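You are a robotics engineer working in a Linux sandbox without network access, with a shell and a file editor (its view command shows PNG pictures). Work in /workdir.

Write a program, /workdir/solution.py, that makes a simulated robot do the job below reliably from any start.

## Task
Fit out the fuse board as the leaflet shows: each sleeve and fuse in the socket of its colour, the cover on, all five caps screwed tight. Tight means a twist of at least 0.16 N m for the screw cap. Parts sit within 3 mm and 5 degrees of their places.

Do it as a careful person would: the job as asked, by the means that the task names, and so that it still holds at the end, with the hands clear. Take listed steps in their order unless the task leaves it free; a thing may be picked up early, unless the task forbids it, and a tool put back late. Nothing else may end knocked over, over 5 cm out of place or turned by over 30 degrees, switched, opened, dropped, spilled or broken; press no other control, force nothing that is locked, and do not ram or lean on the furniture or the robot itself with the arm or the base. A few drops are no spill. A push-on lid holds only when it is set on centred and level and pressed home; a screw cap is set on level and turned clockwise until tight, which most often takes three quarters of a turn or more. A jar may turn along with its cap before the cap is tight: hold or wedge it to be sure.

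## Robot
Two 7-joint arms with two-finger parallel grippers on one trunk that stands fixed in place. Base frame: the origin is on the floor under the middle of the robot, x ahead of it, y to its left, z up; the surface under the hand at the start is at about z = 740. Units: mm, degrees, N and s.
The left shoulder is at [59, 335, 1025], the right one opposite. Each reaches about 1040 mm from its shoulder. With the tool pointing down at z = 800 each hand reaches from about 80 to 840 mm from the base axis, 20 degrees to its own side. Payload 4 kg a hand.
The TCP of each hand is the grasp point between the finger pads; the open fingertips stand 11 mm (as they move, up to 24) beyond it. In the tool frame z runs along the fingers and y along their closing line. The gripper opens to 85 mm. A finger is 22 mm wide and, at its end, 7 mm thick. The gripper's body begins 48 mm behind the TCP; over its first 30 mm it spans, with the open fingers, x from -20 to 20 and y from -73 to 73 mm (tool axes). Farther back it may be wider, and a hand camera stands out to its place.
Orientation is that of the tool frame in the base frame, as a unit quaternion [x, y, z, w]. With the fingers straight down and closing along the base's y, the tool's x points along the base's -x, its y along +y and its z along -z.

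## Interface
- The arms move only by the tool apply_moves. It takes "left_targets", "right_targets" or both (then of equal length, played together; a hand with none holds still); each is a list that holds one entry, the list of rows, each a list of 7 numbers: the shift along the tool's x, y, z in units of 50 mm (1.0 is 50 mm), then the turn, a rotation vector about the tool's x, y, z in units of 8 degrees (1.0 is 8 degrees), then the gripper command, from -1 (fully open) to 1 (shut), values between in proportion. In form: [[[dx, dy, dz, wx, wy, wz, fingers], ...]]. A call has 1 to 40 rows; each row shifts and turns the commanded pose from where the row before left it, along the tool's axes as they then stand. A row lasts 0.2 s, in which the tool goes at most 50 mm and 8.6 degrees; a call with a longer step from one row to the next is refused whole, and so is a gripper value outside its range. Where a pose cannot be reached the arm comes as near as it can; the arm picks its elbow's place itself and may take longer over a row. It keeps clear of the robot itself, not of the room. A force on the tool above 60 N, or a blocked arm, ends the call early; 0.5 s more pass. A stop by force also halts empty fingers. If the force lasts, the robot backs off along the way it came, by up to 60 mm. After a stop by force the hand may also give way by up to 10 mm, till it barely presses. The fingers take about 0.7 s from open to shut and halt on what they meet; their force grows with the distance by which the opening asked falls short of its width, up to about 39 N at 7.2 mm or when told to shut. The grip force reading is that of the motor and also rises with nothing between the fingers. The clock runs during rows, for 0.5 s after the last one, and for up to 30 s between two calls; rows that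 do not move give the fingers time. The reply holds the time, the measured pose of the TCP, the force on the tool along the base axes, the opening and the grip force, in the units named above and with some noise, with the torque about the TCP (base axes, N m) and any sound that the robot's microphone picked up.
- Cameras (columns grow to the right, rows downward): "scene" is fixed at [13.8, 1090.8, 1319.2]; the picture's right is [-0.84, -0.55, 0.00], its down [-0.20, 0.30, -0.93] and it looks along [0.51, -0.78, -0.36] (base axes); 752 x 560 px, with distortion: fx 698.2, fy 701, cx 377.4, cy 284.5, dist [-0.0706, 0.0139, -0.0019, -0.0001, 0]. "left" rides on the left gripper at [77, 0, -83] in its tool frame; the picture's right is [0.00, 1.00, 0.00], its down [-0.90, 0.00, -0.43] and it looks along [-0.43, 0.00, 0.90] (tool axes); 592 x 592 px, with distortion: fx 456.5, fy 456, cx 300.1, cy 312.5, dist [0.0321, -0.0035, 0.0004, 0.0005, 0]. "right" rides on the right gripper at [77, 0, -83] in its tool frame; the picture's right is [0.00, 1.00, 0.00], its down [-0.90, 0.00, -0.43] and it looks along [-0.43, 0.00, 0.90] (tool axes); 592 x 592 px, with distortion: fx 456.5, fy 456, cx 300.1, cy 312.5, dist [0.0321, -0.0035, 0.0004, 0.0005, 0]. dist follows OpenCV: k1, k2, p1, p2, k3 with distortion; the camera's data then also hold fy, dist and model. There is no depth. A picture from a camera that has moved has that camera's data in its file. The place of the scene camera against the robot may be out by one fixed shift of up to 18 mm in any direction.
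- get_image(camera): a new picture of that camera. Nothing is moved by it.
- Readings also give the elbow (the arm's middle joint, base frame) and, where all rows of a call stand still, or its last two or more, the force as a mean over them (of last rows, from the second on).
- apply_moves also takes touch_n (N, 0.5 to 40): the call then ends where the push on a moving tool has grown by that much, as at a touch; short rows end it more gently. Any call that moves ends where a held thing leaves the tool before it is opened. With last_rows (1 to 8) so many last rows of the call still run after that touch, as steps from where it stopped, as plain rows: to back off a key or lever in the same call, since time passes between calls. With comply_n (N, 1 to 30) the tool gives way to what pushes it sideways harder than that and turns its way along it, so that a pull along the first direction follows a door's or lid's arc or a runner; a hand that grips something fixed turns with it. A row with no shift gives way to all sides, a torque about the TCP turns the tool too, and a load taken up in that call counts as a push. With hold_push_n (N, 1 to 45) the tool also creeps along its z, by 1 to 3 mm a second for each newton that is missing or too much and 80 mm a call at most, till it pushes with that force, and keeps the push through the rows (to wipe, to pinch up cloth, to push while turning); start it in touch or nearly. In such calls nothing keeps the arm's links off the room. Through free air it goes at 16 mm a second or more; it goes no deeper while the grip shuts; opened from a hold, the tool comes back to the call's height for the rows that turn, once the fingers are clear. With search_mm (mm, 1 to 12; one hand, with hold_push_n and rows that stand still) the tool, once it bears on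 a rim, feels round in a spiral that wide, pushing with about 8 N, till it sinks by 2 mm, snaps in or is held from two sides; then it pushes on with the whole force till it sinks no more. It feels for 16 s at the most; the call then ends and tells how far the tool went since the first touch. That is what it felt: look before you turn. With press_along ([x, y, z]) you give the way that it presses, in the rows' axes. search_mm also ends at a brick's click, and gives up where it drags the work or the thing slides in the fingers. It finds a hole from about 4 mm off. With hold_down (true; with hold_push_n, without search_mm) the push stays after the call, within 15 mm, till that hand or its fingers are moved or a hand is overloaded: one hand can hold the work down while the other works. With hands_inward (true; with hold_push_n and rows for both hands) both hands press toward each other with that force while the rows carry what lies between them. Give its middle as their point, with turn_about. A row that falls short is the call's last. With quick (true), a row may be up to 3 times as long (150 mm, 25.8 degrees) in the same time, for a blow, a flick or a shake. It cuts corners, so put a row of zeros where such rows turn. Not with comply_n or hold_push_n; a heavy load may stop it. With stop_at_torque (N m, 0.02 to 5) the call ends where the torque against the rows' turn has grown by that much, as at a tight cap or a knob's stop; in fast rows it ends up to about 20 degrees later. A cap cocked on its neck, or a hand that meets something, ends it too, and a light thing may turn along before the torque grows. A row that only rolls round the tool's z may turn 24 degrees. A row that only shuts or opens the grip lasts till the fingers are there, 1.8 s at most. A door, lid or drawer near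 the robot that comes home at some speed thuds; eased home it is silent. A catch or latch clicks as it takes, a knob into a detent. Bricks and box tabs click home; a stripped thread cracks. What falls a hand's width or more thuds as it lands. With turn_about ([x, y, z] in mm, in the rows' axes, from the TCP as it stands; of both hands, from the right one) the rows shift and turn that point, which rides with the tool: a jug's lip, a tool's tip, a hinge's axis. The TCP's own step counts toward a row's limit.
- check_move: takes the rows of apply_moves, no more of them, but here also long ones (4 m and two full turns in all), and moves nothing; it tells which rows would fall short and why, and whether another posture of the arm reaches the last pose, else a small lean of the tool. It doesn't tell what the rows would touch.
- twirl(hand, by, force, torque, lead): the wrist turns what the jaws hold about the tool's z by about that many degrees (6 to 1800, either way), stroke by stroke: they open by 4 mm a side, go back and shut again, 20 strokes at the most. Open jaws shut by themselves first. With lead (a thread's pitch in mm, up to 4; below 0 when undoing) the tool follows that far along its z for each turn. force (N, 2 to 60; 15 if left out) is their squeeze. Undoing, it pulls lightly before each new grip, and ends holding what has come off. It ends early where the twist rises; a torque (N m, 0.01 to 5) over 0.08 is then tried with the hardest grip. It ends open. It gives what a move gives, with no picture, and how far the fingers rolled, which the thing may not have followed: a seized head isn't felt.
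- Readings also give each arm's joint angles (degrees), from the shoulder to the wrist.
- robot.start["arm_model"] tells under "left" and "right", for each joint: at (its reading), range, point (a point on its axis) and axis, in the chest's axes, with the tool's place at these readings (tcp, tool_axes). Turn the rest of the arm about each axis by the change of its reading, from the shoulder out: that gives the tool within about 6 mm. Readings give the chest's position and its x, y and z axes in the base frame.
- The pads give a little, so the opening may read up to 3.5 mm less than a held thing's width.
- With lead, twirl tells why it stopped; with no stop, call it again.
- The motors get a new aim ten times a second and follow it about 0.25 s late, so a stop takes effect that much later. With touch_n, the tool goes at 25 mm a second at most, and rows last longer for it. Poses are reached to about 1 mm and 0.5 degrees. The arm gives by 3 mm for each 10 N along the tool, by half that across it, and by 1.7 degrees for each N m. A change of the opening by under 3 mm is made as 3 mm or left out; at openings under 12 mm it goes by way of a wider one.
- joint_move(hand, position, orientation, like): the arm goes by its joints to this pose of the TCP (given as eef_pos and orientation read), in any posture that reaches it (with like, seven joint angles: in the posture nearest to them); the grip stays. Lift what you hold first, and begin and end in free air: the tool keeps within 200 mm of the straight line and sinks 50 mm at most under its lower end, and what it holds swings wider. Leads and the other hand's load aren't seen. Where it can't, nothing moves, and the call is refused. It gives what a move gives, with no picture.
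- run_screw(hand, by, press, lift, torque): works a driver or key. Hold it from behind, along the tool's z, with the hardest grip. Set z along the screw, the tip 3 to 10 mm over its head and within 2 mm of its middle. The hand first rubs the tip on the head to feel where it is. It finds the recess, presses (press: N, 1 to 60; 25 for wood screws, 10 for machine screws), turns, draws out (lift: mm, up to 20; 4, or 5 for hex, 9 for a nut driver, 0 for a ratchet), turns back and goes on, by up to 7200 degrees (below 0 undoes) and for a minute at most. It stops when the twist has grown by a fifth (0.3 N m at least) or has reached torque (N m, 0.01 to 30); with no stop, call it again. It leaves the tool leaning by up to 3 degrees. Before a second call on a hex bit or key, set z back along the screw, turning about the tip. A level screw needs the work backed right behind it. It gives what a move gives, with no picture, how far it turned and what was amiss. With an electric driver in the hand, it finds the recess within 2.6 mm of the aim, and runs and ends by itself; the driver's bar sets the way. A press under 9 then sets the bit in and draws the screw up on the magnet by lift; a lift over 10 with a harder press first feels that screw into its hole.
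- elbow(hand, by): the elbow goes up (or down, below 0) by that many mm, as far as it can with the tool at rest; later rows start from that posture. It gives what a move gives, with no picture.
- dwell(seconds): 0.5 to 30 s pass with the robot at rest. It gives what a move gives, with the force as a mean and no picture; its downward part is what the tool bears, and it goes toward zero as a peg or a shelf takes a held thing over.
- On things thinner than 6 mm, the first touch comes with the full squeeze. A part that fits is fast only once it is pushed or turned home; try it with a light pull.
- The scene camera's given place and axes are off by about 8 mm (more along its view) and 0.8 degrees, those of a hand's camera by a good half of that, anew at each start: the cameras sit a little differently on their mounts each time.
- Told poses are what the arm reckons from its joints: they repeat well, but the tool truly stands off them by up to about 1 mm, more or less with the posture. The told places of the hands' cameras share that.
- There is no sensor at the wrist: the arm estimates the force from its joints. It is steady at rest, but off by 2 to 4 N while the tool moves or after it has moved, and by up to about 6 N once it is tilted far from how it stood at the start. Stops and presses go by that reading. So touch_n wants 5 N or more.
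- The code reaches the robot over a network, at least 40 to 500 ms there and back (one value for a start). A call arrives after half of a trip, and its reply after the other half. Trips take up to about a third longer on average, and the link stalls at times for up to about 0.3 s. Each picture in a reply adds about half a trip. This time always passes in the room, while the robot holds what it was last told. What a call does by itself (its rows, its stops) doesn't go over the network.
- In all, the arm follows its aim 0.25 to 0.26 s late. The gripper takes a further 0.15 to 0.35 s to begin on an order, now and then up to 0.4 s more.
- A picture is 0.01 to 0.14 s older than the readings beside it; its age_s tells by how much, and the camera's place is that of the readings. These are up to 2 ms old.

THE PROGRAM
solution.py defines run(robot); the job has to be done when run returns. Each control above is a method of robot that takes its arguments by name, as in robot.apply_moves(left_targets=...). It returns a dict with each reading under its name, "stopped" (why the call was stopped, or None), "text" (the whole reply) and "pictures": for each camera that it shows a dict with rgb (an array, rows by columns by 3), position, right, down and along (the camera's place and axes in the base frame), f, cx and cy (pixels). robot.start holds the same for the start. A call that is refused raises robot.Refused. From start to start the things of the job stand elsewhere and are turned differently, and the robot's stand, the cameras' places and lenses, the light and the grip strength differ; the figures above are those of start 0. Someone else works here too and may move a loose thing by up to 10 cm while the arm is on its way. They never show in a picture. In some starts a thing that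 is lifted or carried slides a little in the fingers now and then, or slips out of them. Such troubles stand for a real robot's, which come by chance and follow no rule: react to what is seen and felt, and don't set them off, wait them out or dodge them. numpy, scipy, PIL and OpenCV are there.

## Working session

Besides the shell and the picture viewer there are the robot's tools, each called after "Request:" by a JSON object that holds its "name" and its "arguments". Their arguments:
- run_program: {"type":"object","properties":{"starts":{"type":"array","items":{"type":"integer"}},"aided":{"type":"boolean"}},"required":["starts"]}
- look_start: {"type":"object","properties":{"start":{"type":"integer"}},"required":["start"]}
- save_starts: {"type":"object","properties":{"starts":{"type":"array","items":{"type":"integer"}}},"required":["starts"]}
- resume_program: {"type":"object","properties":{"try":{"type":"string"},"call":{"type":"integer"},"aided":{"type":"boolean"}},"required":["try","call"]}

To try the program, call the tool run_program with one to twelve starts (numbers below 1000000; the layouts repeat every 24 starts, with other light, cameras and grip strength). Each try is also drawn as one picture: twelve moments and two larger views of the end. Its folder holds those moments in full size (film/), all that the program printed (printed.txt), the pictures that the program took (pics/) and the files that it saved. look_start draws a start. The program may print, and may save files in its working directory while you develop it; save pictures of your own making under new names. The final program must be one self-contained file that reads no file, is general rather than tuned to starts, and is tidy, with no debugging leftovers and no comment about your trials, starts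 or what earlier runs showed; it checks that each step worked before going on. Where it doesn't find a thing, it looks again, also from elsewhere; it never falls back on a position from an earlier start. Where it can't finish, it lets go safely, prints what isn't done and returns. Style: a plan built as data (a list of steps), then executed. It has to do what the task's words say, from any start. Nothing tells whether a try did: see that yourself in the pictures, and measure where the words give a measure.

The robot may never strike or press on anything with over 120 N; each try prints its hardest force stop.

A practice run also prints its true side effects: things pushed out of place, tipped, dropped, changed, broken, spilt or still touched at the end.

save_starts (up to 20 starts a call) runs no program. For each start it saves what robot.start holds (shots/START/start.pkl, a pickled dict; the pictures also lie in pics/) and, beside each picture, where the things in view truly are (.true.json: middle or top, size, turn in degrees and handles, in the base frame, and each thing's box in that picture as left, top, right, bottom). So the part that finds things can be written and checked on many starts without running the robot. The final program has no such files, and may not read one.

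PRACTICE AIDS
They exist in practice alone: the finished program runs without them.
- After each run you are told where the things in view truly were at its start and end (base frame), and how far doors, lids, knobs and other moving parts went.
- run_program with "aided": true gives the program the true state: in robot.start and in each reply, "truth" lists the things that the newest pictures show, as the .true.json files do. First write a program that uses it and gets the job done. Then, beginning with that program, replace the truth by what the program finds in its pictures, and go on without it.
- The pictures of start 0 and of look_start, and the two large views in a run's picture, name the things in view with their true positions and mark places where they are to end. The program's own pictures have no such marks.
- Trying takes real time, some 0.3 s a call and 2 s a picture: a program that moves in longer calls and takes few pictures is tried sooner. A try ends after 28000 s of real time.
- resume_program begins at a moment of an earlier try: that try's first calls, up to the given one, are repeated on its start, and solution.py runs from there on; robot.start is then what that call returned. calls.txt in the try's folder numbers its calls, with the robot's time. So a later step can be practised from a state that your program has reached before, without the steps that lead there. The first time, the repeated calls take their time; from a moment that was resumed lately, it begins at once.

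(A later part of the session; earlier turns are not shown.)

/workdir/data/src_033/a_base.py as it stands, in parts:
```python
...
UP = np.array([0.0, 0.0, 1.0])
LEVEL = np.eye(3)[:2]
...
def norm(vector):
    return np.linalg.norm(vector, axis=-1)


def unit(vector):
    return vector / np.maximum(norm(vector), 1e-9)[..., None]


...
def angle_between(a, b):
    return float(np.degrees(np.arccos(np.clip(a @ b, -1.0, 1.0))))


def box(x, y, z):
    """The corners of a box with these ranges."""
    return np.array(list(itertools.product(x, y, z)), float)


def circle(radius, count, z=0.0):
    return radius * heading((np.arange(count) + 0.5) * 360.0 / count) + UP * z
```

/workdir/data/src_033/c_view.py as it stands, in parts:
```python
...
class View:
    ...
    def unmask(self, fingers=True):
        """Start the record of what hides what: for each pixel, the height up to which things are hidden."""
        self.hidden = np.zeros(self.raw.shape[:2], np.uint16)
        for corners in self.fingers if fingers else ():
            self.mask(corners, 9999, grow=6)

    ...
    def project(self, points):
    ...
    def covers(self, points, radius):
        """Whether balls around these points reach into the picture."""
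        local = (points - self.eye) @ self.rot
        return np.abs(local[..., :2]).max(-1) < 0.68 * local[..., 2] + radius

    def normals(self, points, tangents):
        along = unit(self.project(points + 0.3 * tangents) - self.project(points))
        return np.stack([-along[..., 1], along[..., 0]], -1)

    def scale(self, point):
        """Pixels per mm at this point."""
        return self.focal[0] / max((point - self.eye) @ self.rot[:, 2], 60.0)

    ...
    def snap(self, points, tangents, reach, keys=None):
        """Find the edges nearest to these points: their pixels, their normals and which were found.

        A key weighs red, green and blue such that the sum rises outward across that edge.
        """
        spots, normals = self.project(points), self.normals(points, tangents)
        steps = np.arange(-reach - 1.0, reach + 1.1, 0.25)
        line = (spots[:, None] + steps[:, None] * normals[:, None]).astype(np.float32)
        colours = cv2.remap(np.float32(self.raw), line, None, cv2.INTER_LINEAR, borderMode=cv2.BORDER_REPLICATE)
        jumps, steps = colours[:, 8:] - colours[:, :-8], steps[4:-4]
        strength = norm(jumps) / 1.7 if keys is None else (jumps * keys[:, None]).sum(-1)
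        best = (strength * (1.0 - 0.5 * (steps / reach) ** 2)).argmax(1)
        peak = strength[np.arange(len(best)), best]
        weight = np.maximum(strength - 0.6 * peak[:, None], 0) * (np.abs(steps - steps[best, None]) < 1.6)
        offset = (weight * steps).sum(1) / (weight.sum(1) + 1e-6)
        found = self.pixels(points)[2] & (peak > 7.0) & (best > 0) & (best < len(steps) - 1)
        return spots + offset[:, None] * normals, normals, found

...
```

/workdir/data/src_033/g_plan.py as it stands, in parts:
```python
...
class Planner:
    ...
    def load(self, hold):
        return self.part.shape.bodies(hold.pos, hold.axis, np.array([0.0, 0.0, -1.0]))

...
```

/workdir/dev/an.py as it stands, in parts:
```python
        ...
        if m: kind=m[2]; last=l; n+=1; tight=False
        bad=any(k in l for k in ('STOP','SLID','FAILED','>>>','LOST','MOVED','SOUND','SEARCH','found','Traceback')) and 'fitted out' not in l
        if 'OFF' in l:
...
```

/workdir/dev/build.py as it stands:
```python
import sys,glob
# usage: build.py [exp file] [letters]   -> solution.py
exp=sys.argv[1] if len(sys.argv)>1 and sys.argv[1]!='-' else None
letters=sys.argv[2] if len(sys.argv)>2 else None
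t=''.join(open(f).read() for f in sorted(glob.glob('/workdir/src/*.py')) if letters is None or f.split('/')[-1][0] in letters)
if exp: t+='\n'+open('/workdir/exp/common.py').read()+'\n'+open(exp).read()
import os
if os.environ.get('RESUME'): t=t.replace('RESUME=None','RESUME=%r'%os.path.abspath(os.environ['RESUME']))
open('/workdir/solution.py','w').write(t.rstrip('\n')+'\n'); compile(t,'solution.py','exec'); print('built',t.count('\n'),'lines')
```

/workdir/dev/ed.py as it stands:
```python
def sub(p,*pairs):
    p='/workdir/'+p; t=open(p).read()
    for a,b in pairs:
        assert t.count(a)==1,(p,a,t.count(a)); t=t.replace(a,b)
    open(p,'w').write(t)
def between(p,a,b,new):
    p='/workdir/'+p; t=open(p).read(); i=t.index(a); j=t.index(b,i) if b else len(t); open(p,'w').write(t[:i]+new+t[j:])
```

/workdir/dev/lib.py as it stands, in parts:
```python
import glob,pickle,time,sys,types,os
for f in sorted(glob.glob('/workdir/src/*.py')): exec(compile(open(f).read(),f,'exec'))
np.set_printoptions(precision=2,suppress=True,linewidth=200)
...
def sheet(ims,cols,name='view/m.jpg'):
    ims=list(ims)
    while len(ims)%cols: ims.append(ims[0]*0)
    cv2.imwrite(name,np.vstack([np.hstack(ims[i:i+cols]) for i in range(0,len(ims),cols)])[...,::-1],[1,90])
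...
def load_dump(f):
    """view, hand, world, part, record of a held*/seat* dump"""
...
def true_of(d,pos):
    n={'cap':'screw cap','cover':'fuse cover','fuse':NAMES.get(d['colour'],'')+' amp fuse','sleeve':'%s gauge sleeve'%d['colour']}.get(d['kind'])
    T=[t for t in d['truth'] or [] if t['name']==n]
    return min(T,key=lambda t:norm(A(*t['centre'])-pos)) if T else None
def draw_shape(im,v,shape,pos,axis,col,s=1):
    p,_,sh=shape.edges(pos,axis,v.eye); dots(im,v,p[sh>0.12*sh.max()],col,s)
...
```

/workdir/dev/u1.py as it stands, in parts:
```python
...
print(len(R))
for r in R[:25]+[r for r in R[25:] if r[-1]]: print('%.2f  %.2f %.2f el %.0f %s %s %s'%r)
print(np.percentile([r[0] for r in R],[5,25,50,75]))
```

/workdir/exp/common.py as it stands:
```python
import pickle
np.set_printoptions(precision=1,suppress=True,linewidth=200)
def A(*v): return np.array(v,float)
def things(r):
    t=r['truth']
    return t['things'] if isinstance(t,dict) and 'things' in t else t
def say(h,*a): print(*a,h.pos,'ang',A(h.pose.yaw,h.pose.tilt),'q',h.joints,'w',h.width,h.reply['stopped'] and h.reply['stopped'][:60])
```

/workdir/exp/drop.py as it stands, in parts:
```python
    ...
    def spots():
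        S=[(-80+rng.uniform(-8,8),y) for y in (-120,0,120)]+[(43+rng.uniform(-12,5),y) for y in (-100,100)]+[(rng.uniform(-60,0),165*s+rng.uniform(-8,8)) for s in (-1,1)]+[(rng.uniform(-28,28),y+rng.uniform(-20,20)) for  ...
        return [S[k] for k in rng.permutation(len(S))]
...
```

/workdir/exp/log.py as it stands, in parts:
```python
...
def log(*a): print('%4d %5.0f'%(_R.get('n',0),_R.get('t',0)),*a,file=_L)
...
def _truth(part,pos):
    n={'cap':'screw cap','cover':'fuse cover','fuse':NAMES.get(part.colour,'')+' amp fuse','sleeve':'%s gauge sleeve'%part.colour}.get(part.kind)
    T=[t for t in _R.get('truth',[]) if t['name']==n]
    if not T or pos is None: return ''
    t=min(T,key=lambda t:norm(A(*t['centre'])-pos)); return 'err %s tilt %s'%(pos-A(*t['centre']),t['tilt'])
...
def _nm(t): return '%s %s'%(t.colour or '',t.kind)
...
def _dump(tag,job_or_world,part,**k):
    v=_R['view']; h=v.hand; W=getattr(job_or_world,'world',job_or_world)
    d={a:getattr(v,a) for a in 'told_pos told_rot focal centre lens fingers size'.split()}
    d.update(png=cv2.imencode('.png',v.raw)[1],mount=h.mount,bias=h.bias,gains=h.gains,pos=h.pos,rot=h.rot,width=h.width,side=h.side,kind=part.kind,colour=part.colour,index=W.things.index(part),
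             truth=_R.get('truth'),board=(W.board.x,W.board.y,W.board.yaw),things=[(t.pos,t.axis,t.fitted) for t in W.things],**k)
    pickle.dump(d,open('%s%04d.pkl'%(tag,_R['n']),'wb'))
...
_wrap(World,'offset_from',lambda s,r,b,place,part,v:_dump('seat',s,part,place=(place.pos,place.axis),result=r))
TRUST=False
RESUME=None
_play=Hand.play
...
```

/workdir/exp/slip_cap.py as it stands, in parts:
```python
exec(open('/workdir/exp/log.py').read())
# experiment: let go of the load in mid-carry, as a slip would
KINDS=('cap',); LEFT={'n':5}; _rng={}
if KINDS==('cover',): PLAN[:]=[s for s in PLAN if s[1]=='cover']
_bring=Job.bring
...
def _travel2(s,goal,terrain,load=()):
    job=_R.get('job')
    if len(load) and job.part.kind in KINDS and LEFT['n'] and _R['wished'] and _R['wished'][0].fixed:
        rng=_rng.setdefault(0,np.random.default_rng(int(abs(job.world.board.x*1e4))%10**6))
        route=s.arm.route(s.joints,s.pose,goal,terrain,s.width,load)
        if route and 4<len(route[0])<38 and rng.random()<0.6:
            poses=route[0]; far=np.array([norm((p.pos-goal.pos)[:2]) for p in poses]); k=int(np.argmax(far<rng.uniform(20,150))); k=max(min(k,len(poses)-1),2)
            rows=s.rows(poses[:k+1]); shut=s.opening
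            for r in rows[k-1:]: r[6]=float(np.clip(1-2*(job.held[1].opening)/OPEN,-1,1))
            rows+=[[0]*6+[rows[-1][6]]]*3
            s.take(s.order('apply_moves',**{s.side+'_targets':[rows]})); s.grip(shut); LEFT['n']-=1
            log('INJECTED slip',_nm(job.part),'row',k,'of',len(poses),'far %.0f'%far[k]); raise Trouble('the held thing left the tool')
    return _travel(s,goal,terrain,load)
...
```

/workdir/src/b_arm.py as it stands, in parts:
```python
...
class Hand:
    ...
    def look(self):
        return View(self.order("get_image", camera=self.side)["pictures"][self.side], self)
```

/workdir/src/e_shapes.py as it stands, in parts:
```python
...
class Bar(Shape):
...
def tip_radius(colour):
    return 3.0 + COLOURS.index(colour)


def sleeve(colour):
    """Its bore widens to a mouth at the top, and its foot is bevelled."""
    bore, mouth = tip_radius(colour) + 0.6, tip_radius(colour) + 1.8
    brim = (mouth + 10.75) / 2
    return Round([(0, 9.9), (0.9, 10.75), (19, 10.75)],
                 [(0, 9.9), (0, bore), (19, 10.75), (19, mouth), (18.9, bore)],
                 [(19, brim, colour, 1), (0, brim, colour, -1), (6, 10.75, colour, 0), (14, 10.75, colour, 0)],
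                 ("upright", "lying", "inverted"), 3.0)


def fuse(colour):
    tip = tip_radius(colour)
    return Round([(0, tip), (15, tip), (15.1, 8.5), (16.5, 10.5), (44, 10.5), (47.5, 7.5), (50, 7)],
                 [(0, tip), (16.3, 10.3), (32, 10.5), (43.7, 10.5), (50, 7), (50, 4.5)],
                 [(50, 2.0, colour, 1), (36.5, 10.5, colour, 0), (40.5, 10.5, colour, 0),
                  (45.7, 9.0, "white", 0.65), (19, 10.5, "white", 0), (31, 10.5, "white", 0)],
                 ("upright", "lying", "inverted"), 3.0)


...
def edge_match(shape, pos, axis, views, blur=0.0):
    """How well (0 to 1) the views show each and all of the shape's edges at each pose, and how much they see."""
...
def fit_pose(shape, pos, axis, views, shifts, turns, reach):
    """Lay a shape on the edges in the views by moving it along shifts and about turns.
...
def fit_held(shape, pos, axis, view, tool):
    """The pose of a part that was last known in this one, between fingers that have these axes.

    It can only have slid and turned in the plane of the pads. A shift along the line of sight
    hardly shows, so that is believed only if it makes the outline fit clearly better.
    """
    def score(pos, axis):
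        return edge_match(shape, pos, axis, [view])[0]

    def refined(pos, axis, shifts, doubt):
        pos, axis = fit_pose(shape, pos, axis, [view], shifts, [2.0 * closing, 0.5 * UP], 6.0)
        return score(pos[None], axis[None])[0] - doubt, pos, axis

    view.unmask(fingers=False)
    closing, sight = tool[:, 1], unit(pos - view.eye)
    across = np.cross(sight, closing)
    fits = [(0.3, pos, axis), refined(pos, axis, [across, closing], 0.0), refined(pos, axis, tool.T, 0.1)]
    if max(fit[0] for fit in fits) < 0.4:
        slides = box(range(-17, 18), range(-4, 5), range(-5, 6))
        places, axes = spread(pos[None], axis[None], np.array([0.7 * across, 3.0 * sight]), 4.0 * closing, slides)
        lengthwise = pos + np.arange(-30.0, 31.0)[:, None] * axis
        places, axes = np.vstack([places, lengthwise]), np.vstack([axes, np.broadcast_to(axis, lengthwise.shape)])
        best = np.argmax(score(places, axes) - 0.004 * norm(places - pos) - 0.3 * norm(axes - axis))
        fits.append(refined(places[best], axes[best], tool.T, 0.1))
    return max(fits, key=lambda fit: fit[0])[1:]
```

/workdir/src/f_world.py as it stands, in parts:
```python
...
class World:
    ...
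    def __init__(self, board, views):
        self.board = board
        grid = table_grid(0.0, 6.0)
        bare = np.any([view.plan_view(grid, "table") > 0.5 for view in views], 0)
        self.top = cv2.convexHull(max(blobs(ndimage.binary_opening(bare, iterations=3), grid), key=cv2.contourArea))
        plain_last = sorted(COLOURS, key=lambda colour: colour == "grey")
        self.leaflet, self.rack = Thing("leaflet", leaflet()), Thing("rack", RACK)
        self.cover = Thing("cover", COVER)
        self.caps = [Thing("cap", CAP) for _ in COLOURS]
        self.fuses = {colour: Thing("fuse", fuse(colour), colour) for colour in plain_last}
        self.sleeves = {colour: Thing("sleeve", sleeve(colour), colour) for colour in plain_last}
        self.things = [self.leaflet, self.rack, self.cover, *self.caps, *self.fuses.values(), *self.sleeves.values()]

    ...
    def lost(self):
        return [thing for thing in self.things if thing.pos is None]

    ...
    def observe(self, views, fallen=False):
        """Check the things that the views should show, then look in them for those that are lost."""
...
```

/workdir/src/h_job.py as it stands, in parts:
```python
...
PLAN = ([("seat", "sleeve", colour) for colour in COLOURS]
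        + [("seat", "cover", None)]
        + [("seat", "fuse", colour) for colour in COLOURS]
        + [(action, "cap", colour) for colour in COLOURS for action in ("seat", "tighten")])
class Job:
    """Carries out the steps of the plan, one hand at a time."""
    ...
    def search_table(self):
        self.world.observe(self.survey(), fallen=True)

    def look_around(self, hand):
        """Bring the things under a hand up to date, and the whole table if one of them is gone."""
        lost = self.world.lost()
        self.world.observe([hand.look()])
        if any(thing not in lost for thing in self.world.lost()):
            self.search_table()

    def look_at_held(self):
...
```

```bash
cd /workdir; export OMP_NUM_THREADS=1 OPENBLAS_NUM_THREADS=1; cat > dev/u2.py <<'E'
exec(open('/workdir/dev/lib.py').read())
def uneven(v,top,r0,r1):
    c=top+box(np.arange(-.8,.9,.2),np.arange(-.8,.9,.2),[0])[:,None]
    a,b=(cv2.remap(np.float32(v.raw),np.float32(v.project(c+circle(r,32))),None,cv2.INTER_LINEAR) for r in (r0,r1))
    return np.mean(norm(a-b)/(norm(a)+norm(b)+20),1).min()
R=[]
for f in sorted(sum((glob.glob(r) for r in sys.argv[1:]),[])):
    d=pickle.load(open(f,'rb'))
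    if d['kind']!='sleeve' or 'index' not in d: continue
    v,h,W,part,d=load_dump(f); pos=d['place'][0]
    t=true_of(d,pos)
    if t is None or norm(pos-t['centre'])>8 or 10<t['tilt']<170: continue
    pos,axis=fit_pose(part.shape,pos,UP,[v],3*LEVEL,3*UP,6.); m=tip_radius(d['colour'])+1.8
    a,b=uneven(v,pos+UP*9.5,m-.6,9.3),uneven(v,pos+UP*9.5,min(m+.6,9.3),10.2)
    R.append((a/b,a,b,v.scale(pos),np.degrees(np.arcsin(unit(v.eye-pos)[2])),d['colour'],f[5:],'INVERTED' if t['tilt']>90 else ''))
R.sort(); print(len(R))
for r in R[:18]+[r for r in R[18:] if r[-1]]: print('%.2f %.3f %.3f  scale %.1f el %.0f %s %s %s'%r)
print(np.percentile([r[0] for r in R],[5,25,50,75]))
E
python dev/u2.py 'runs/03[45]*/face*.pkl';  python dev/u2.py 'runs/02[49]*/seat*.pkl' 'runs/03[03]*/seat*.pkl' | head -6
```

```text
96
0.16 0.010 0.061  scale 2.4 el 66 red 035_start105/faceh0152.pkl INVERTED
0.23 0.014 0.060  scale 2.5 el 65 blue 035_start105/faceh0222.pkl INVERTED
0.27 0.018 0.066  scale 2.4 el 65 green 035_start105/faceh0087.pkl INVERTED
0.28 0.028 0.101  scale 2.2 el 43 red 035_start105/facei0154.pkl INVERTED
0.33 0.014 0.044  scale 2.4 el 64 yellow 035_start106/faceh0386.pkl INVERTED
0.35 0.023 0.065  scale 2.3 el 42 blue 035_start105/facei0224.pkl INVERTED
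0.36 0.025 0.069  scale 2.3 el 42 green 035_start105/facei0090.pkl INVERTED
0.43 0.016 0.038  scale 2.2 el 41 yellow 035_start106/facei0388.pkl INVERTED
1.43 0.025 0.018  scale 2.2 el 41 yellow 034_start110/facei0064.pkl 
1.86 0.030 0.016  scale 2.5 el 56 yellow 034_start110/faceh0062.pkl 
1.97 0.043 0.022  scale 2.2 el 41 yellow 034_start109/facei0064.pkl 
2.15 0.041 0.019  scale 2.3 el 42 yellow 034_start105/facei0064.pkl 
2.98 0.049 0.016  scale 2.4 el 65 yellow 034_start109/faceh0062.pkl 
3.03 0.047 0.016  scale 2.5 el 66 yellow 034_start105/faceh0062.pkl 
3.48 0.056 0.016  scale 2.5 el 66 yellow 035_start105/faceh0226.pkl 
3.58 0.083 0.023  scale 2.3 el 42 red 034_start105/facei0052.pkl 
3.58 0.095 0.027  scale 2.2 el 43 red 034_start107/facei0052.pkl 
3.58 0.059 0.016  scale 2.3 el 67 yellow 034_start108/faceh0062.pkl 
[ 0.35  4.41  8.33 15.71]
135
0.15 0.018 0.121  scale 2.1 el 43 green 033_start6/seat0136.pkl INVERTED
0.82 0.116 0.142  scale 2.2 el 41 yellow 024_start8/seat0183.pkl 
2.47 0.044 0.018  scale 2.2 el 43 yellow 030_start104/seat0146.pkl 
2.50 0.033 0.013  scale 2.2 el 42 yellow 030_start102/seat0159.pkl 
2.89 0.044 0.015  scale 2.1 el 43 yellow 030_start99/seat0181.pkl 
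```

```bash
cd /workdir; export OMP_NUM_THREADS=1 OPENBLAS_NUM_THREADS=1; cat > dev/v5.py <<'E'
exec(open('/workdir/dev/lib.py').read())
ims=[]
for f in sys.argv[1:]:
    v,h,W,part,d=load_dump(f)
    pos,axis=(d['pos']+d['rot']@d['hold'][0],d['rot']@d['hold'][1]) if 'hold' in d else d['place']
    v.unmask(False); p,a=fit_held(part.shape,pos,axis,v,d['rot']) if 'hold' in d else fit_pose(part.shape,pos,axis,[v],3*LEVEL,3*UP,7.)
    im=cv2.resize(v.raw,None,fx=2,fy=2,interpolation=cv2.INTER_CUBIC); draw_shape(im,v,part.shape,pos,axis,(255,255,255),2); draw_shape(im,v,part.shape,p,a,(255,0,255),2)
    u=v.project(pos)*2; k=int(v.scale(pos)*2*3.4*part.shape.reach)
    ims.append(cv2.resize(cv2.getRectSubPix(im,(k,k),tuple(map(float,u))),(320,320),interpolation=cv2.INTER_AREA))
    print(f,'%.2f %.2f'%tuple(edge_match(part.shape,x[None],y[None],[v])[0][0] for x,y in((pos,axis),(p,a))),p-pos,'%.1f'%angle_between(a,axis))
sheet(ims,4)
E
a=runs/035_start105; b=runs/035_start106; python dev/v5.py $a/held0074.pkl $a/held0076.pkl $a/held0120.pkl $a/held0142.pkl $a/held0212.pkl $b/held0077.pkl $b/held0123.pkl $b/held0216.pkl
```

```text
runs/035_start105/held0074.pkl 0.51 0.63 [ 0.06 -0.28 -0.01] 6.5
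runs/035_start105/held0076.pkl 0.51 0.60 [-6.55 -0.14 -5.73] 8.8
runs/035_start105/held0120.pkl 0.56 0.59 [-0.35 -0.51 -0.17] 5.7
runs/035_start105/held0142.pkl 0.55 0.68 [ 5.03 -2.56 -8.13] 2.9
runs/035_start105/held0212.pkl 0.51 0.65 [ 3.86  2.4  -7.26] 0.8
runs/035_start106/held0077.pkl 0.20 0.72 [-0.79 -0.44 17.23] 0.8
runs/035_start106/held0123.pkl 0.58 0.60 [-10.16   0.1    1.9 ] 2.3
runs/035_start106/held0216.pkl 0.47 0.49 [ 0.18 -0.3   0.09] 5.2
```

View /workdir/view/m.jpg

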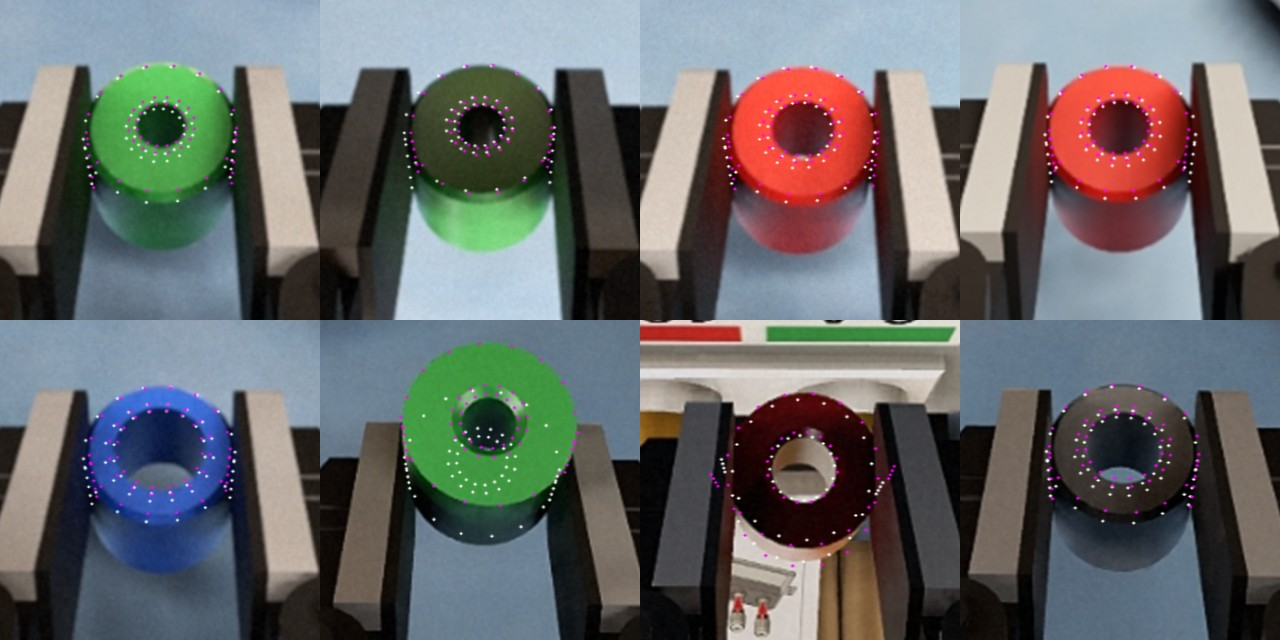

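```bash
cd /workdir; export OMP_NUM_THREADS=1 OPENBLAS_NUM_THREADS=1; cat > /tmp/e.py <<'E'
exec(open('/workdir/dev/ed.py').read())
between('src/e_shapes.py','def sleeve(colour):','def fuse(colour):','''class Sleeve(Round):
    """Its two ends look nearly alike: the bore widens to a mouth at the top, and the foot is bevelled."""

    def __init__(self, colour):
        bore, self.mouth = tip_radius(colour) + 0.6, tip_radius(colour) + 1.8
        brim = (self.mouth + 10.75) / 2
        super().__init__([(0, 9.9), (0.9, 10.75), (19, 10.75)],
                         [(0, 9.9), (0, bore), (19, 10.75), (19, self.mouth), (18.9, bore)],
                         [(19, brim, colour, 1), (0, brim, colour, -1), (6, 10.75, colour, 0), (14, 10.75, colour, 0)],
                         ("upright", "lying"), 3.0)

    def is_upside_down(self, pos, view):
        """Whether a close view shows the bevel rather than the mouth on a sleeve that stands here."""
        def contrast(*radii):
            inner, outer = (view.colours(view.project(middles + circle(radius, 32))) for radius in radii)
            return (norm(inner - outer) / (norm(inner) + norm(outer) + 20.0)).mean(1).min()

        errors = np.linspace(-0.8, 0.8, 9)
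        middles = pos + box(errors, errors, [self.length / 2])[:, None]
        return contrast(self.mouth - 0.6, 9.3) < 0.7 * contrast(min(self.mouth + 0.6, 9.3), 10.2)


''')
sub('src/e_shapes.py',
('''    if max(fit[0] for fit in fits) < 0.4:
''','''    if isinstance(shape, Sleeve):
        reversed_score, place, reverse = refined(pos, -axis, [across, closing], 0.04)
        fits.append((reversed_score, place, -reverse))
    if max(fit[0] for fit in fits) < 0.4:
'''))
sub('src/c_view.py',
('''    def normals(self, points, tangents):''','''    def colours(self, spots):
        """The picture's red, green and blue at a table of columns and rows that need not be whole."""
        return cv2.remap(np.float32(self.raw), np.float32(spots), None, cv2.INTER_LINEAR,
                         borderMode=cv2.BORDER_REPLICATE)

    def normals(self, points, tangents):'''),
('''        line = (spots[:, None] + steps[:, None] * normals[:, None]).astype(np.float32)
        colours = cv2.remap(np.float32(self.raw), line, None, cv2.INTER_LINEAR, borderMode=cv2.BORDER_REPLICATE)
''','''        colours = self.colours(spots[:, None] + steps[:, None] * normals[:, None])
'''))
sub('src/f_world.py',('sleeve(colour), colour)','Sleeve(colour), colour)'))
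sub('src/h_job.py',
('''        lost = self.world.lost()
        self.world.observe([hand.look()])
        if any(thing not in lost for thing in self.world.lost()):
            self.search_table()
''','''        lost, part, view = self.world.lost(), self.part, hand.look()
        self.world.observe([view])
        if any(thing not in lost for thing in self.world.lost()):
            self.search_table()
        elif part.kind == "sleeve" and abs(part.axis[2]) > 0.99 and view.covers(part.pos, -part.shape.reach):
            part.axis = -UP if part.shape.is_upside_down(part.pos, view) else UP
'''))
sub('exp/log.py',
('''TRUST=False
''','''def _hov(s,r,b,hand):
    if _R['view'] is b[2].get('v'):
        _dump('hover',s,s.part,place=b[:2],result=(s.part.pos,s.part.axis))
        if s.part.pos is not None and s.part.axis@b[1]<-.5: log('  FLIPPED',_nm(s.part),s.part.axis,_truth(s.part,s.part.pos))
_la=Job.look_around
def _la2(s,hand):
    known=s.part.pos,s.part.axis; look=hand.look
    def look2():
        del hand.look; v=look(); _dump('hover',s,s.part,place=known); return v
    hand.look=look2; _la(s,hand)
    if s.part.pos is not None and s.part.axis@known[1]<-.5: log('  FLIPPED',_nm(s.part),s.part.axis,_truth(s.part,s.part.pos))
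Job.look_around=_la2
TRUST=False
'''))
between('exp/log.py','def _hov(','_la=Job','')
sub('dev/an.py',("'found','Traceback'","'found','Traceback','FLIPPED','INJECTED'"))
t=open('/workdir/exp/slip_cap.py').read()
t=t.replace("KINDS=('cap',); LEFT={'n':5}","KINDS=('sleeve',); LEFT={'n':5}").replace("if KINDS==('cover',): PLAN[:]=[s for s in PLAN if s[1]=='cover']","PLAN[:]=[s for s in PLAN if s[1] in KINDS]")
t=t.replace("k=int(np.argmax(far<rng.uniform(20,150)))","k=int(rng.integers(3,9) if rng.random()<.6 else rng.integers(3,len(poses)))")
open('/workdir/exp/slip_sleeve.py','w').write(t)
E
python /tmp/e.py; a=runs/035_start105; b=runs/035_start106; python dev/v5.py $a/held0074.pkl $a/held0076.pkl $a/held0120.pkl $a/held0142.pkl $a/held0212.pkl $b/held0077.pkl $b/held0123.pkl $b/held0216.pkl
cat > dev/u3.py <<'E'
exec(open('/workdir/dev/lib.py').read())
n=0
for f in sorted(sum((glob.glob('runs/%s_start*/held*.pkl'%r) for r in sys.argv[2:]),[])):
    d=pickle.load(open(f,'rb'))
    if d['kind'] not in sys.argv[1] or 'index' not in d: continue
    v,h,W,part,d=load_dump(f); pos,axis=d['pos']+d['rot']@d['hold'][0],d['rot']@d['hold'][1]; t=true_of(d,pos); n+=1
    p,a=fit_held(part.shape,pos,axis,v,d['rot']); e=(p-pos)@d['rot']*[1,0,1]
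    if norm(e)>1.8 or angle_between(a,axis)>4.5: print(f,d['colour'],e,'%.1f'%angle_between(a,axis),'true',t and (t['centre']-pos)@d['rot'])
print(n)
E
python dev/u3.py sleeve 024 025 026 027 029 030 033; python dev/build.py exp/slip_sleeve.py
```

```text
runs/035_start105/held0074.pkl 0.51 0.63 [ 0.06 -0.28 -0.01] 6.5
runs/035_start105/held0076.pkl 0.51 0.45 [ 0.2  -0.38 -0.31] 5.6
runs/035_start105/held0120.pkl 0.56 0.53 [ 0.21 -0.55  0.1 ] 0.3
runs/035_start105/held0142.pkl 0.55 0.53 [ 0.33 -0.01  0.15] 0.5
runs/035_start105/held0212.pkl 0.51 0.65 [ 3.86  2.4  -7.26] 0.8
runs/035_start106/held0077.pkl 0.20 0.72 [-0.79 -0.44 17.23] 0.8
runs/035_start106/held0123.pkl 0.58 0.72 [-0.17  0.46 -0.86] 6.6
runs/035_start106/held0216.pkl 0.47 0.50 [ 0.39 -0.28  0.19] 0.8
runs/024_start11/held0070.pkl red [-0.86 -0.   -0.59] 5.2 true [0.   0.37 0.18]
runs/029_start22/held0070.pkl red [-1.13  0.   -0.85] 8.3 true [-0.06 -0.55 -0.15]
runs/030_start101/held0072.pkl red [-0.67  0.   -0.5 ] 8.2 true [-0.53  0.08 -0.03]
runs/030_start104/held0119.pkl blue [1.13 0.   0.79] 4.6 true [-0.84 -0.64  2.  ]
runs/030_start99/held0053.pkl green [-0.55  0.   -0.4 ] 5.7 true [-0.51 -0.39 -0.13]
runs/033_start3/held0053.pkl green [-1.08  0.   -0.76] 6.3 true [0.24 0.44 0.55]
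runs/033_start6/held0053.pkl green [1.19 0.   0.9 ] 9.1 true [-0.14  1.49 -0.17]
runs/033_start6/held0128.pkl green [0.24 0.   0.16] 5.4 true [-0.44 -0.37 -0.3 ]
214
built 1756 lines
```

```bash
cd /workdir; export OMP_NUM_THREADS=1 OPENBLAS_NUM_THREADS=1; grep -c SLID runs/02[4-9]*/log.txt runs/03[03]*/log.txt | grep -v ':0'; sed 's#/workdir/src/#/workdir/data/src_033/#' dev/lib.py > /tmp/lib_old.py; sed 's#/workdir/dev/lib.py#/tmp/lib_old.py#' dev/u3.py > /tmp/u3_old.py; python /tmp/u3_old.py sleeve 024 025 026 027 029 030 033; python dev/v5.py runs/024_start11/held0070.pkl runs/029_start22/held0070.pkl runs/030_start101/held0072.pkl runs/030_start104/held0119.pkl runs/030_start99/held0053.pkl runs/033_start3/held0053.pkl runs/033_start6/held0053.pkl runs/035_start105/held0212.pkl
```

```text
runs/024_start10/log.txt:1
runs/024_start11/log.txt:1
runs/024_start13/log.txt:1
runs/024_start8/log.txt:1
runs/024_start9/log.txt:1
runs/025_start17/log.txt:2
runs/029_start20/log.txt:1
runs/030_start102/log.txt:1
runs/030_start98/log.txt:2
runs/033_start1/log.txt:1
runs/033_start13/log.txt:1
runs/033_start6/log.txt:2
runs/033_start9/log.txt:2
214
runs/024_start11/held0070.pkl 0.65 0.63 [-1.03  0.29  0.18] 5.2
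runs/029_start22/held0070.pkl 0.63 0.65 [-1.38 -0.    0.29] 8.3
runs/030_start101/held0072.pkl 0.70 0.68 [-0.74 -0.38  0.18] 8.2
runs/030_start104/held0119.pkl 0.33 0.51 [ 1.13 -0.57 -0.79] 4.6
runs/030_start99/held0053.pkl 0.62 0.60 [-0.71 -0.06  0.13] 5.7
runs/033_start3/held0053.pkl 0.60 0.60 [-1.26  0.33  0.24] 6.3
runs/033_start6/held0053.pkl 0.62 0.65 [ 1.45 -0.42  0.34] 9.1
runs/035_start105/held0212.pkl 0.51 0.65 [ 3.86  2.4  -7.26] 0.8
```

View /workdir/view/m.jpg

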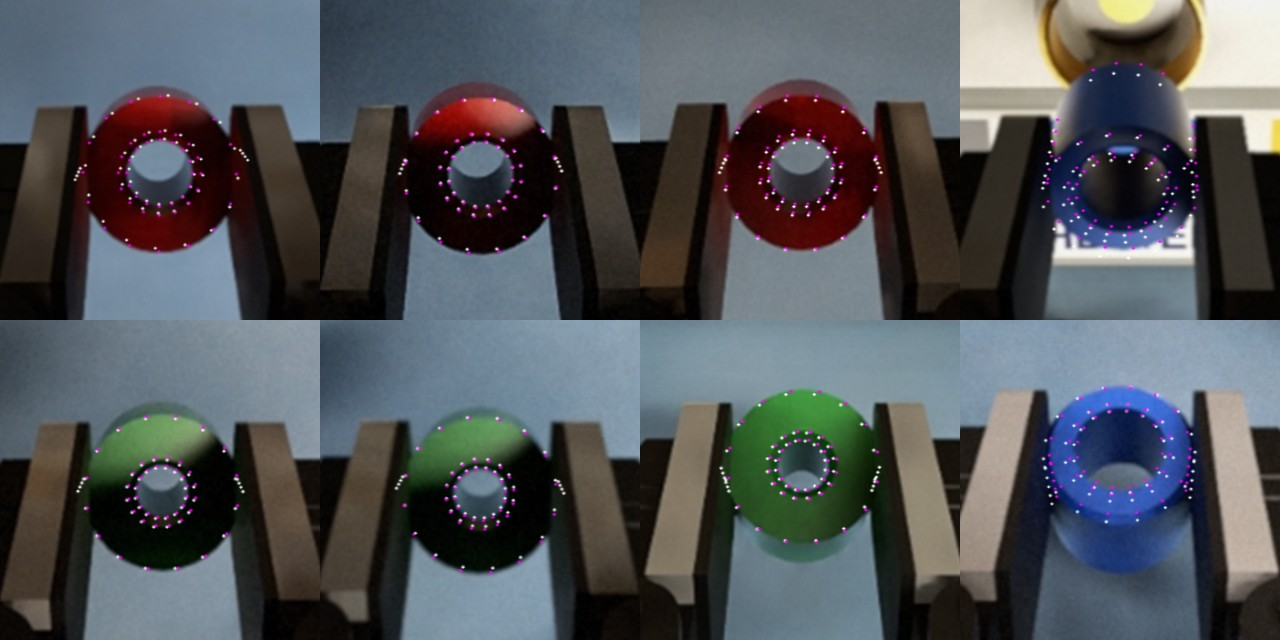

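```bash
cd /workdir; export OMP_NUM_THREADS=1 OPENBLAS_NUM_THREADS=1; cat > /tmp/e.py <<'E'
exec(open('/workdir/dev/ed.py').read())
sub('src/e_shapes.py',
('''    if isinstance(shape, Sleeve):
        reversed_score, place, reverse = refined(pos, -axis, [across, closing], 0.04)
        fits.append((reversed_score, place, -reverse))
''','''    if isinstance(shape, Sleeve):       # it may show its other end, which is no slide
        place, reverse = fit_pose(shape, pos, -axis, [view], [across, closing], [], 6.0)
        fits.append((score(place[None], reverse[None])[0], place, axis))
'''))
E
python /tmp/e.py; a=runs/035_start105; b=runs/035_start106; python dev/v5.py $a/held0074.pkl $a/held0076.pkl $a/held0120.pkl $a/held0142.pkl $a/held0212.pkl $b/held0077.pkl $b/held0123.pkl $b/held0216.pkl; python dev/u3.py sleeve 024 025 026 027 029 030 033
```

```text
runs/035_start105/held0074.pkl 0.51 0.63 [ 0.06 -0.28 -0.01] 6.5
runs/035_start105/held0076.pkl 0.51 0.48 [-0.15 -0.31  0.25] 0.0
runs/035_start105/held0120.pkl 0.56 0.55 [ 0.18 -0.55  0.08] 0.0
runs/035_start105/held0142.pkl 0.55 0.55 [ 0.35 -0.01  0.16] 0.0
runs/035_start105/held0212.pkl 0.51 0.65 [ 3.86  2.4  -7.26] 0.8
runs/035_start106/held0077.pkl 0.20 0.72 [-0.79 -0.44 17.23] 0.8
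runs/035_start106/held0123.pkl 0.58 0.58 [0.04 0.27 0.22] 0.0
runs/035_start106/held0216.pkl 0.47 0.51 [ 0.5  -0.28  0.24] 0.0
runs/024_start11/held0070.pkl red [-0.86 -0.   -0.59] 5.2 true [0.   0.37 0.18]
runs/029_start22/held0070.pkl red [-1.13  0.   -0.85] 8.3 true [-0.06 -0.55 -0.15]
runs/030_start101/held0072.pkl red [-0.67  0.   -0.5 ] 8.2 true [-0.53  0.08 -0.03]
runs/030_start104/held0119.pkl blue [1.13 0.   0.79] 4.6 true [-0.84 -0.64  2.  ]
runs/030_start99/held0053.pkl green [-0.55  0.   -0.4 ] 5.7 true [-0.51 -0.39 -0.13]
runs/033_start3/held0053.pkl green [-1.08  0.   -0.76] 6.3 true [0.24 0.44 0.55]
runs/033_start6/held0053.pkl green [1.19 0.   0.9 ] 9.1 true [-0.14  1.49 -0.17]
runs/033_start6/held0128.pkl green [0.24 0.   0.16] 5.4 true [-0.44 -0.37 -0.3 ]
214
```

```bash
cd /workdir; export OMP_NUM_THREADS=1 OPENBLAS_NUM_THREADS=1; sed -i 's/\[(0, 9.9), (0, bore), (19, 10.75)/[(0, 9.9), (0, bore), (0.9, 10.75), (19, 10.75)/' src/e_shapes.py; a=runs/035_start105; b=runs/035_start106; python dev/v5.py $a/held0074.pkl $a/held0076.pkl $a/held0120.pkl $a/held0142.pkl $a/held0212.pkl $b/held0077.pkl $b/held0123.pkl $b/held0216.pkl; python dev/u3.py sleeve 024 025 026 027 029 030 033; cat dev/d5.py
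```

```text
runs/035_start105/held0074.pkl 0.52 0.51 [ 0.68 -0.17  0.29] 0.0
runs/035_start105/held0076.pkl 0.52 0.50 [ 0.32 -0.29 -0.51] 0.0
runs/035_start105/held0120.pkl 0.54 0.53 [ 0.15 -0.54  0.07] 0.0
runs/035_start105/held0142.pkl 0.56 0.57 [ 0.34 -0.02  0.15] 0.0
runs/035_start105/held0212.pkl 0.48 0.42 [ 0.35 -0.03  0.14] 0.0
runs/035_start106/held0077.pkl 0.16 0.65 [-0.99 -0.41 17.56] 1.4
runs/035_start106/held0123.pkl 0.64 0.72 [-0.16  0.5  -0.8 ] 6.4
runs/035_start106/held0216.pkl 0.49 0.52 [ 0.51 -0.29  0.24] 0.0
214
exec(open('/workdir/dev/lib.py').read())
for s in map(int,sys.argv[1:]):
    hands,views,b,T=world_of(s); views=views[:12]; W=World(b,views); t0=time.process_time(); W.observe(views); o=[]; t1=time.process_time()-t0
    for t in W.things[2:]:
        c=[norm(A(*u['centre'])-t.pos) for u in T if u['name']==name_of(t)] if t.pos is not None else [99]
        if min(c,default=0)>2.5: o.append('%s %s %.1f'%(t.colour,t.kind,min(c)))
    fp=[]
    for t in (W.caps[0],W.fuses['grey'],W.fuses['yellow'],W.sleeves['grey'],W.sleeves['yellow'],W.sleeves['green']):
        cells=W.likely_cells(t.shape,views); r=cells[:,2]>TABLE
        fp.append('%.2f/%.2f/%.2f'%(search(t.shape,cells[~r],views)[0],search(t.shape,cells[r],views)[0],search_askew(t.shape,cells,views,W.terrain())[0] if len(cells) else 0))
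    print(s,'%.0fs'%t1,o,*fp,flush=True)
```

```bash
cd /workdir; python dev/build.py exp/slip_sleeve.py
```

```text
built 1756 lines
```

Request:
{"name": "run_program", "arguments": {"starts": [107,108,109,110], "aided": true}}

```text
start 107: the program ran to its end; ended at 1163 s after 485 calls; force stops 0; side effects: none; picture: runs/036_start107/film.png
truly, at the start (base frame, mm): fuse cover middle [708.0, -51.0, 752.0], turned -93.0 degrees; green gauge sleeve middle [634.0, 261.0, 749.0], turned -26.0 degrees; six amp fuse middle [747.0, 162.0, 765.0], turned -42.0 degrees; red gauge sleeve middle [798.0, 417.0, 749.0], turned -4.0 degrees; ten amp fuse middle [432.0, 168.0, 765.0], turned 171.0 degrees; grey gauge sleeve middle [641.0, 214.0, 749.0], turned 30.0 degrees; sixteen amp fuse middle [566.0, 254.0, 765.0], turned -135.0 degrees; blue gauge sleeve middle [784.0, 248.0, 749.0], turned 114.0 degrees; twenty amp fuse middle [686.0, 173.0, 765.0], turned -161.0 degrees; yellow gauge sleeve middle [591.0, 383.0, 749.0], turned 62.0 degrees; twenty-five amp fuse middle [857.0, 294.0, 765.0], turned -56.0 degrees; screw cap middle [800.0, -291.0, 757.0], turned 147.0 degrees; screw cap middle [616.0, -432.0, 757.0], turned -79.0 degrees; screw cap middle [516.0, -269.0, 757.0], turned 46.0 degrees; screw cap middle [481.0, -154.0, 757.0], turned 167.0 degrees; screw cap middle [647.0, -346.0, 757.0], turned 67.0 degrees
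truly, at the end (base frame, mm): fuse cover middle [708.0, -51.0, 752.0], turned -93.0 degrees; green gauge sleeve middle [598.0, 141.0, 766.0], turned 85.0 degrees; six amp fuse middle [747.0, 162.0, 765.0], turned -42.0 degrees; red gauge sleeve middle [597.0, 81.0, 766.0], turned -7.0 degrees; ten amp fuse middle [432.0, 168.0, 765.0], turned 171.0 degrees; grey gauge sleeve middle [597.0, 20.0, 766.0], turned -62.0 degrees; sixteen amp fuse middle [566.0, 254.0, 765.0], turned -135.0 degrees; blue gauge sleeve middle [598.0, -40.0, 766.0], turned -179.0 degrees; twenty amp fuse middle [686.0, 173.0, 765.0], turned -161.0 degrees; yellow gauge sleeve middle [598.0, -99.0, 766.0], turned 65.0 degrees; twenty-five amp fuse middle [857.0, 294.0, 765.0], turned -56.0 degrees; screw cap middle [800.0, -291.0, 757.0], turned 147.0 degrees; screw cap middle [616.0, -432.0, 757.0], turned -79.0 degrees; screw cap middle [516.0, -269.0, 757.0], turned 46.0 degrees; screw cap middle [481.0, -154.0, 757.0], turned 167.0 degrees; screw cap middle [647.0, -346.0, 757.0], turned 67.0 degrees
Trying again: the held thing left the tool.
Trying again: the fingers did not get a proper hold of the sleeve.
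Trying again: the held thing left the tool.
Trying again: the right arm did not get there: it fell short.
Trying again: the held thing left the tool.
Trying again: the held thing left the tool.
The fuse board is fitted out.

start 108: the program ran to its end; ended at 1255 s after 511 calls; force stops 0; side effects: none; picture: runs/036_start108/film.png
truly, at the start (base frame, mm): fuse cover middle [699.0, -67.0, 752.0], turned -87.0 degrees; green gauge sleeve middle [431.0, 80.0, 749.0], turned 82.0 degrees; six amp fuse middle [811.0, 199.0, 765.0], turned 126.0 degrees; red gauge sleeve middle [497.0, 383.0, 749.0], turned -101.0 degrees; ten amp fuse middle [584.0, 179.0, 765.0], turned -48.0 degrees; grey gauge sleeve middle [637.0, 265.0, 749.0], turned -150.0 degrees; sixteen amp fuse middle [780.0, -15.0, 765.0], turned 166.0 degrees; blue gauge sleeve middle [816.0, 279.0, 749.0], turned -65.0 degrees; twenty amp fuse middle [769.0, 89.0, 765.0], turned 21.0 degrees; yellow gauge sleeve middle [621.0, 328.0, 749.0], turned -97.0 degrees; twenty-five amp fuse middle [452.0, 298.0, 765.0], turned -116.0 degrees; screw cap middle [426.0, -98.0, 757.0], turned -85.0 degrees; screw cap middle [695.0, -427.0, 757.0], turned 36.0 degrees; screw cap middle [537.0, -412.0, 757.0], turned -51.0 degrees; screw cap middle [704.0, -325.0, 757.0], turned 62.0 degrees; screw cap middle [607.0, -288.0, 757.0], turned -27.0 degrees
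truly, at the end (base frame, mm): fuse cover middle [699.0, -67.0, 752.0], turned -87.0 degrees; green gauge sleeve middle [598.0, 40.0, 766.0], turned -107.0 degrees; six amp fuse middle [811.0, 199.0, 765.0], turned 126.0 degrees; red gauge sleeve middle [599.0, -20.0, 766.0], turned -100.0 degrees; ten amp fuse middle [584.0, 179.0, 765.0], turned -48.0 degrees; grey gauge sleeve middle [598.0, -79.0, 766.0], turned -144.0 degrees; sixteen amp fuse middle [780.0, -15.0, 765.0], turned 166.0 degrees; blue gauge sleeve middle [599.0, -139.0, 766.0], turned -74.0 degrees; twenty amp fuse middle [769.0, 89.0, 765.0], turned 21.0 degrees; yellow gauge sleeve middle [599.0, -200.0, 766.0], turned 178.0 degrees; twenty-five amp fuse middle [452.0, 298.0, 765.0], turned -116.0 degrees; screw cap middle [426.0, -98.0, 757.0], turned -85.0 degrees; screw cap middle [695.0, -427.0, 757.0], turned 36.0 degrees; screw cap middle [537.0, -412.0, 757.0], turned -51.0 degrees; screw cap middle [704.0, -325.0, 757.0], turned 62.0 degrees; screw cap middle [607.0, -288.0, 757.0], turned -27.0 degrees
Trying again: the held thing left the tool.
Trying again: the held thing left the tool.
Trying again: the held thing left the tool.
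Trying again: the held thing left the tool.
The fuse board is fitted out.

start 109: the program ran to its end; ended at 974 s after 345 calls; force stops 0; side effects: none; picture: runs/036_start109/film.png
truly, at the start (base frame, mm): fuse cover middle [760.0, -30.0, 752.0], turned -89.0 degrees; green gauge sleeve middle [843.0, 353.0, 749.0], turned -145.0 degrees; six amp fuse middle [486.0, 348.0, 765.0], turned -101.0 degrees; red gauge sleeve middle [898.0, 366.0, 749.0], turned 111.0 degrees; ten amp fuse middle [439.0, 130.0, 765.0], turned 92.0 degrees; grey gauge sleeve middle [533.0, 1.0, 749.0], turned 115.0 degrees; sixteen amp fuse middle [701.0, -116.0, 765.0], turned 93.0 degrees; blue gauge sleeve middle [568.0, 277.0, 749.0], turned 28.0 degrees; twenty amp fuse middle [633.0, 456.0, 765.0], turned -118.0 degrees; yellow gauge sleeve middle [444.0, 26.0, 749.0], turned -166.0 degrees; twenty-five amp fuse middle [627.0, 211.0, 765.0], turned 43.0 degrees; screw cap middle [726.0, -322.0, 757.0], turned 156.0 degrees; screw cap middle [596.0, -328.0, 757.0], turned -33.0 degrees; screw cap middle [493.0, -80.0, 757.0], turned 45.0 degrees; screw cap middle [772.0, -410.0, 757.0], turned 107.0 degrees; screw cap middle [761.0, -248.0, 757.0], turned 176.0 degrees
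truly, at the end (base frame, mm): fuse cover middle [760.0, -30.0, 752.0], turned -89.0 degrees; green gauge sleeve middle [648.0, 90.0, 766.0], turned -159.0 degrees; six amp fuse middle [486.0, 348.0, 765.0], turned -101.0 degrees; red gauge sleeve middle [648.0, 31.0, 766.0], turned 167.0 degrees; ten amp fuse middle [439.0, 130.0, 765.0], turned 92.0 degrees; grey gauge sleeve middle [648.0, -30.0, 766.0], turned 122.0 degrees; sixteen amp fuse middle [701.0, -116.0, 765.0], turned 93.0 degrees; blue gauge sleeve middle [648.0, -90.0, 766.0], turned 33.0 degrees; twenty amp fuse middle [633.0, 456.0, 765.0], turned -118.0 degrees; yellow gauge sleeve middle [648.0, -149.0, 766.0], turned -167.0 degrees; twenty-five amp fuse middle [627.0, 211.0, 765.0], turned 43.0 degrees; screw cap middle [726.0, -322.0, 757.0], turned 156.0 degrees; screw cap middle [596.0, -328.0, 757.0], turned -33.0 degrees; screw cap middle [493.0, -80.0, 757.0], turned 45.0 degrees; screw cap middle [772.0, -410.0, 757.0], turned 107.0 degrees; screw cap middle [761.0, -248.0, 757.0], turned 176.0 degrees
Trying again: the held thing left the tool.
Trying again: the held thing left the tool.
Trying again: the held thing left the tool.
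Trying again: the held thing left the tool.
The fuse board is fitted out.

start 110: the program ran to its end; ended at 895 s after 336 calls; force stops 0; side effects: none; picture: runs/036_start110/film.png
truly, at the start (base frame, mm): fuse cover middle [766.0, 63.0, 752.0], turned 90.0 degrees; green gauge sleeve middle [860.0, 351.0, 749.0], turned -17.0 degrees; six amp fuse middle [507.0, 280.0, 765.0], turned 83.0 degrees; red gauge sleeve middle [633.0, 490.0, 749.0], turned -82.0 degrees; ten amp fuse middle [634.0, 406.0, 765.0], turned 118.0 degrees; grey gauge sleeve middle [552.0, 431.0, 749.0], turned 135.0 degrees; sixteen amp fuse middle [699.0, 80.0, 765.0], turned 76.0 degrees; blue gauge sleeve middle [710.0, 226.0, 749.0], turned -85.0 degrees; twenty amp fuse middle [678.0, 171.0, 765.0], turned -102.0 degrees; yellow gauge sleeve middle [413.0, 378.0, 749.0], turned 19.0 degrees; twenty-five amp fuse middle [823.0, 525.0, 765.0], turned -39.0 degrees; screw cap middle [722.0, -132.0, 757.0], turned -76.0 degrees; screw cap middle [737.0, -226.0, 757.0], turned 151.0 degrees; screw cap middle [501.0, -251.0, 757.0], turned 105.0 degrees; screw cap middle [800.0, -312.0, 757.0], turned 48.0 degrees; screw cap middle [645.0, -271.0, 757.0], turned 121.0 degrees
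truly, at the end (base frame, mm): fuse cover middle [766.0, 63.0, 752.0], turned 90.0 degrees; green gauge sleeve middle [598.0, 191.0, 766.0], turned -15.0 degrees; six amp fuse middle [507.0, 280.0, 765.0], turned 83.0 degrees; red gauge sleeve middle [597.0, 130.0, 766.0], turned -140.0 degrees; ten amp fuse middle [634.0, 406.0, 765.0], turned 118.0 degrees; grey gauge sleeve middle [599.0, 70.0, 766.0], turned 145.0 degrees; sixteen amp fuse middle [699.0, 80.0, 765.0], turned 76.0 degrees; blue gauge sleeve middle [597.0, 10.0, 766.0], turned -132.0 degrees; twenty amp fuse middle [678.0, 171.0, 765.0], turned -102.0 degrees; yellow gauge sleeve middle [597.0, -50.0, 766.0], turned 20.0 degrees; twenty-five amp fuse middle [823.0, 525.0, 765.0], turned -39.0 degrees; screw cap middle [722.0, -132.0, 757.0], turned -76.0 degrees; screw cap middle [737.0, -226.0, 757.0], turned 151.0 degrees; screw cap middle [501.0, -251.0, 757.0], turned 105.0 degrees; screw cap middle [645.0, -271.0, 757.0], turned 121.0 degrees; fuse holder middle [710.0, 385.0, 751.0], turned -90.0 degrees
Trying again: the held thing left the tool.
Trying again: the held thing left the tool.
Trying again: the held thing left the tool.
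The fuse board is fitted out.
```

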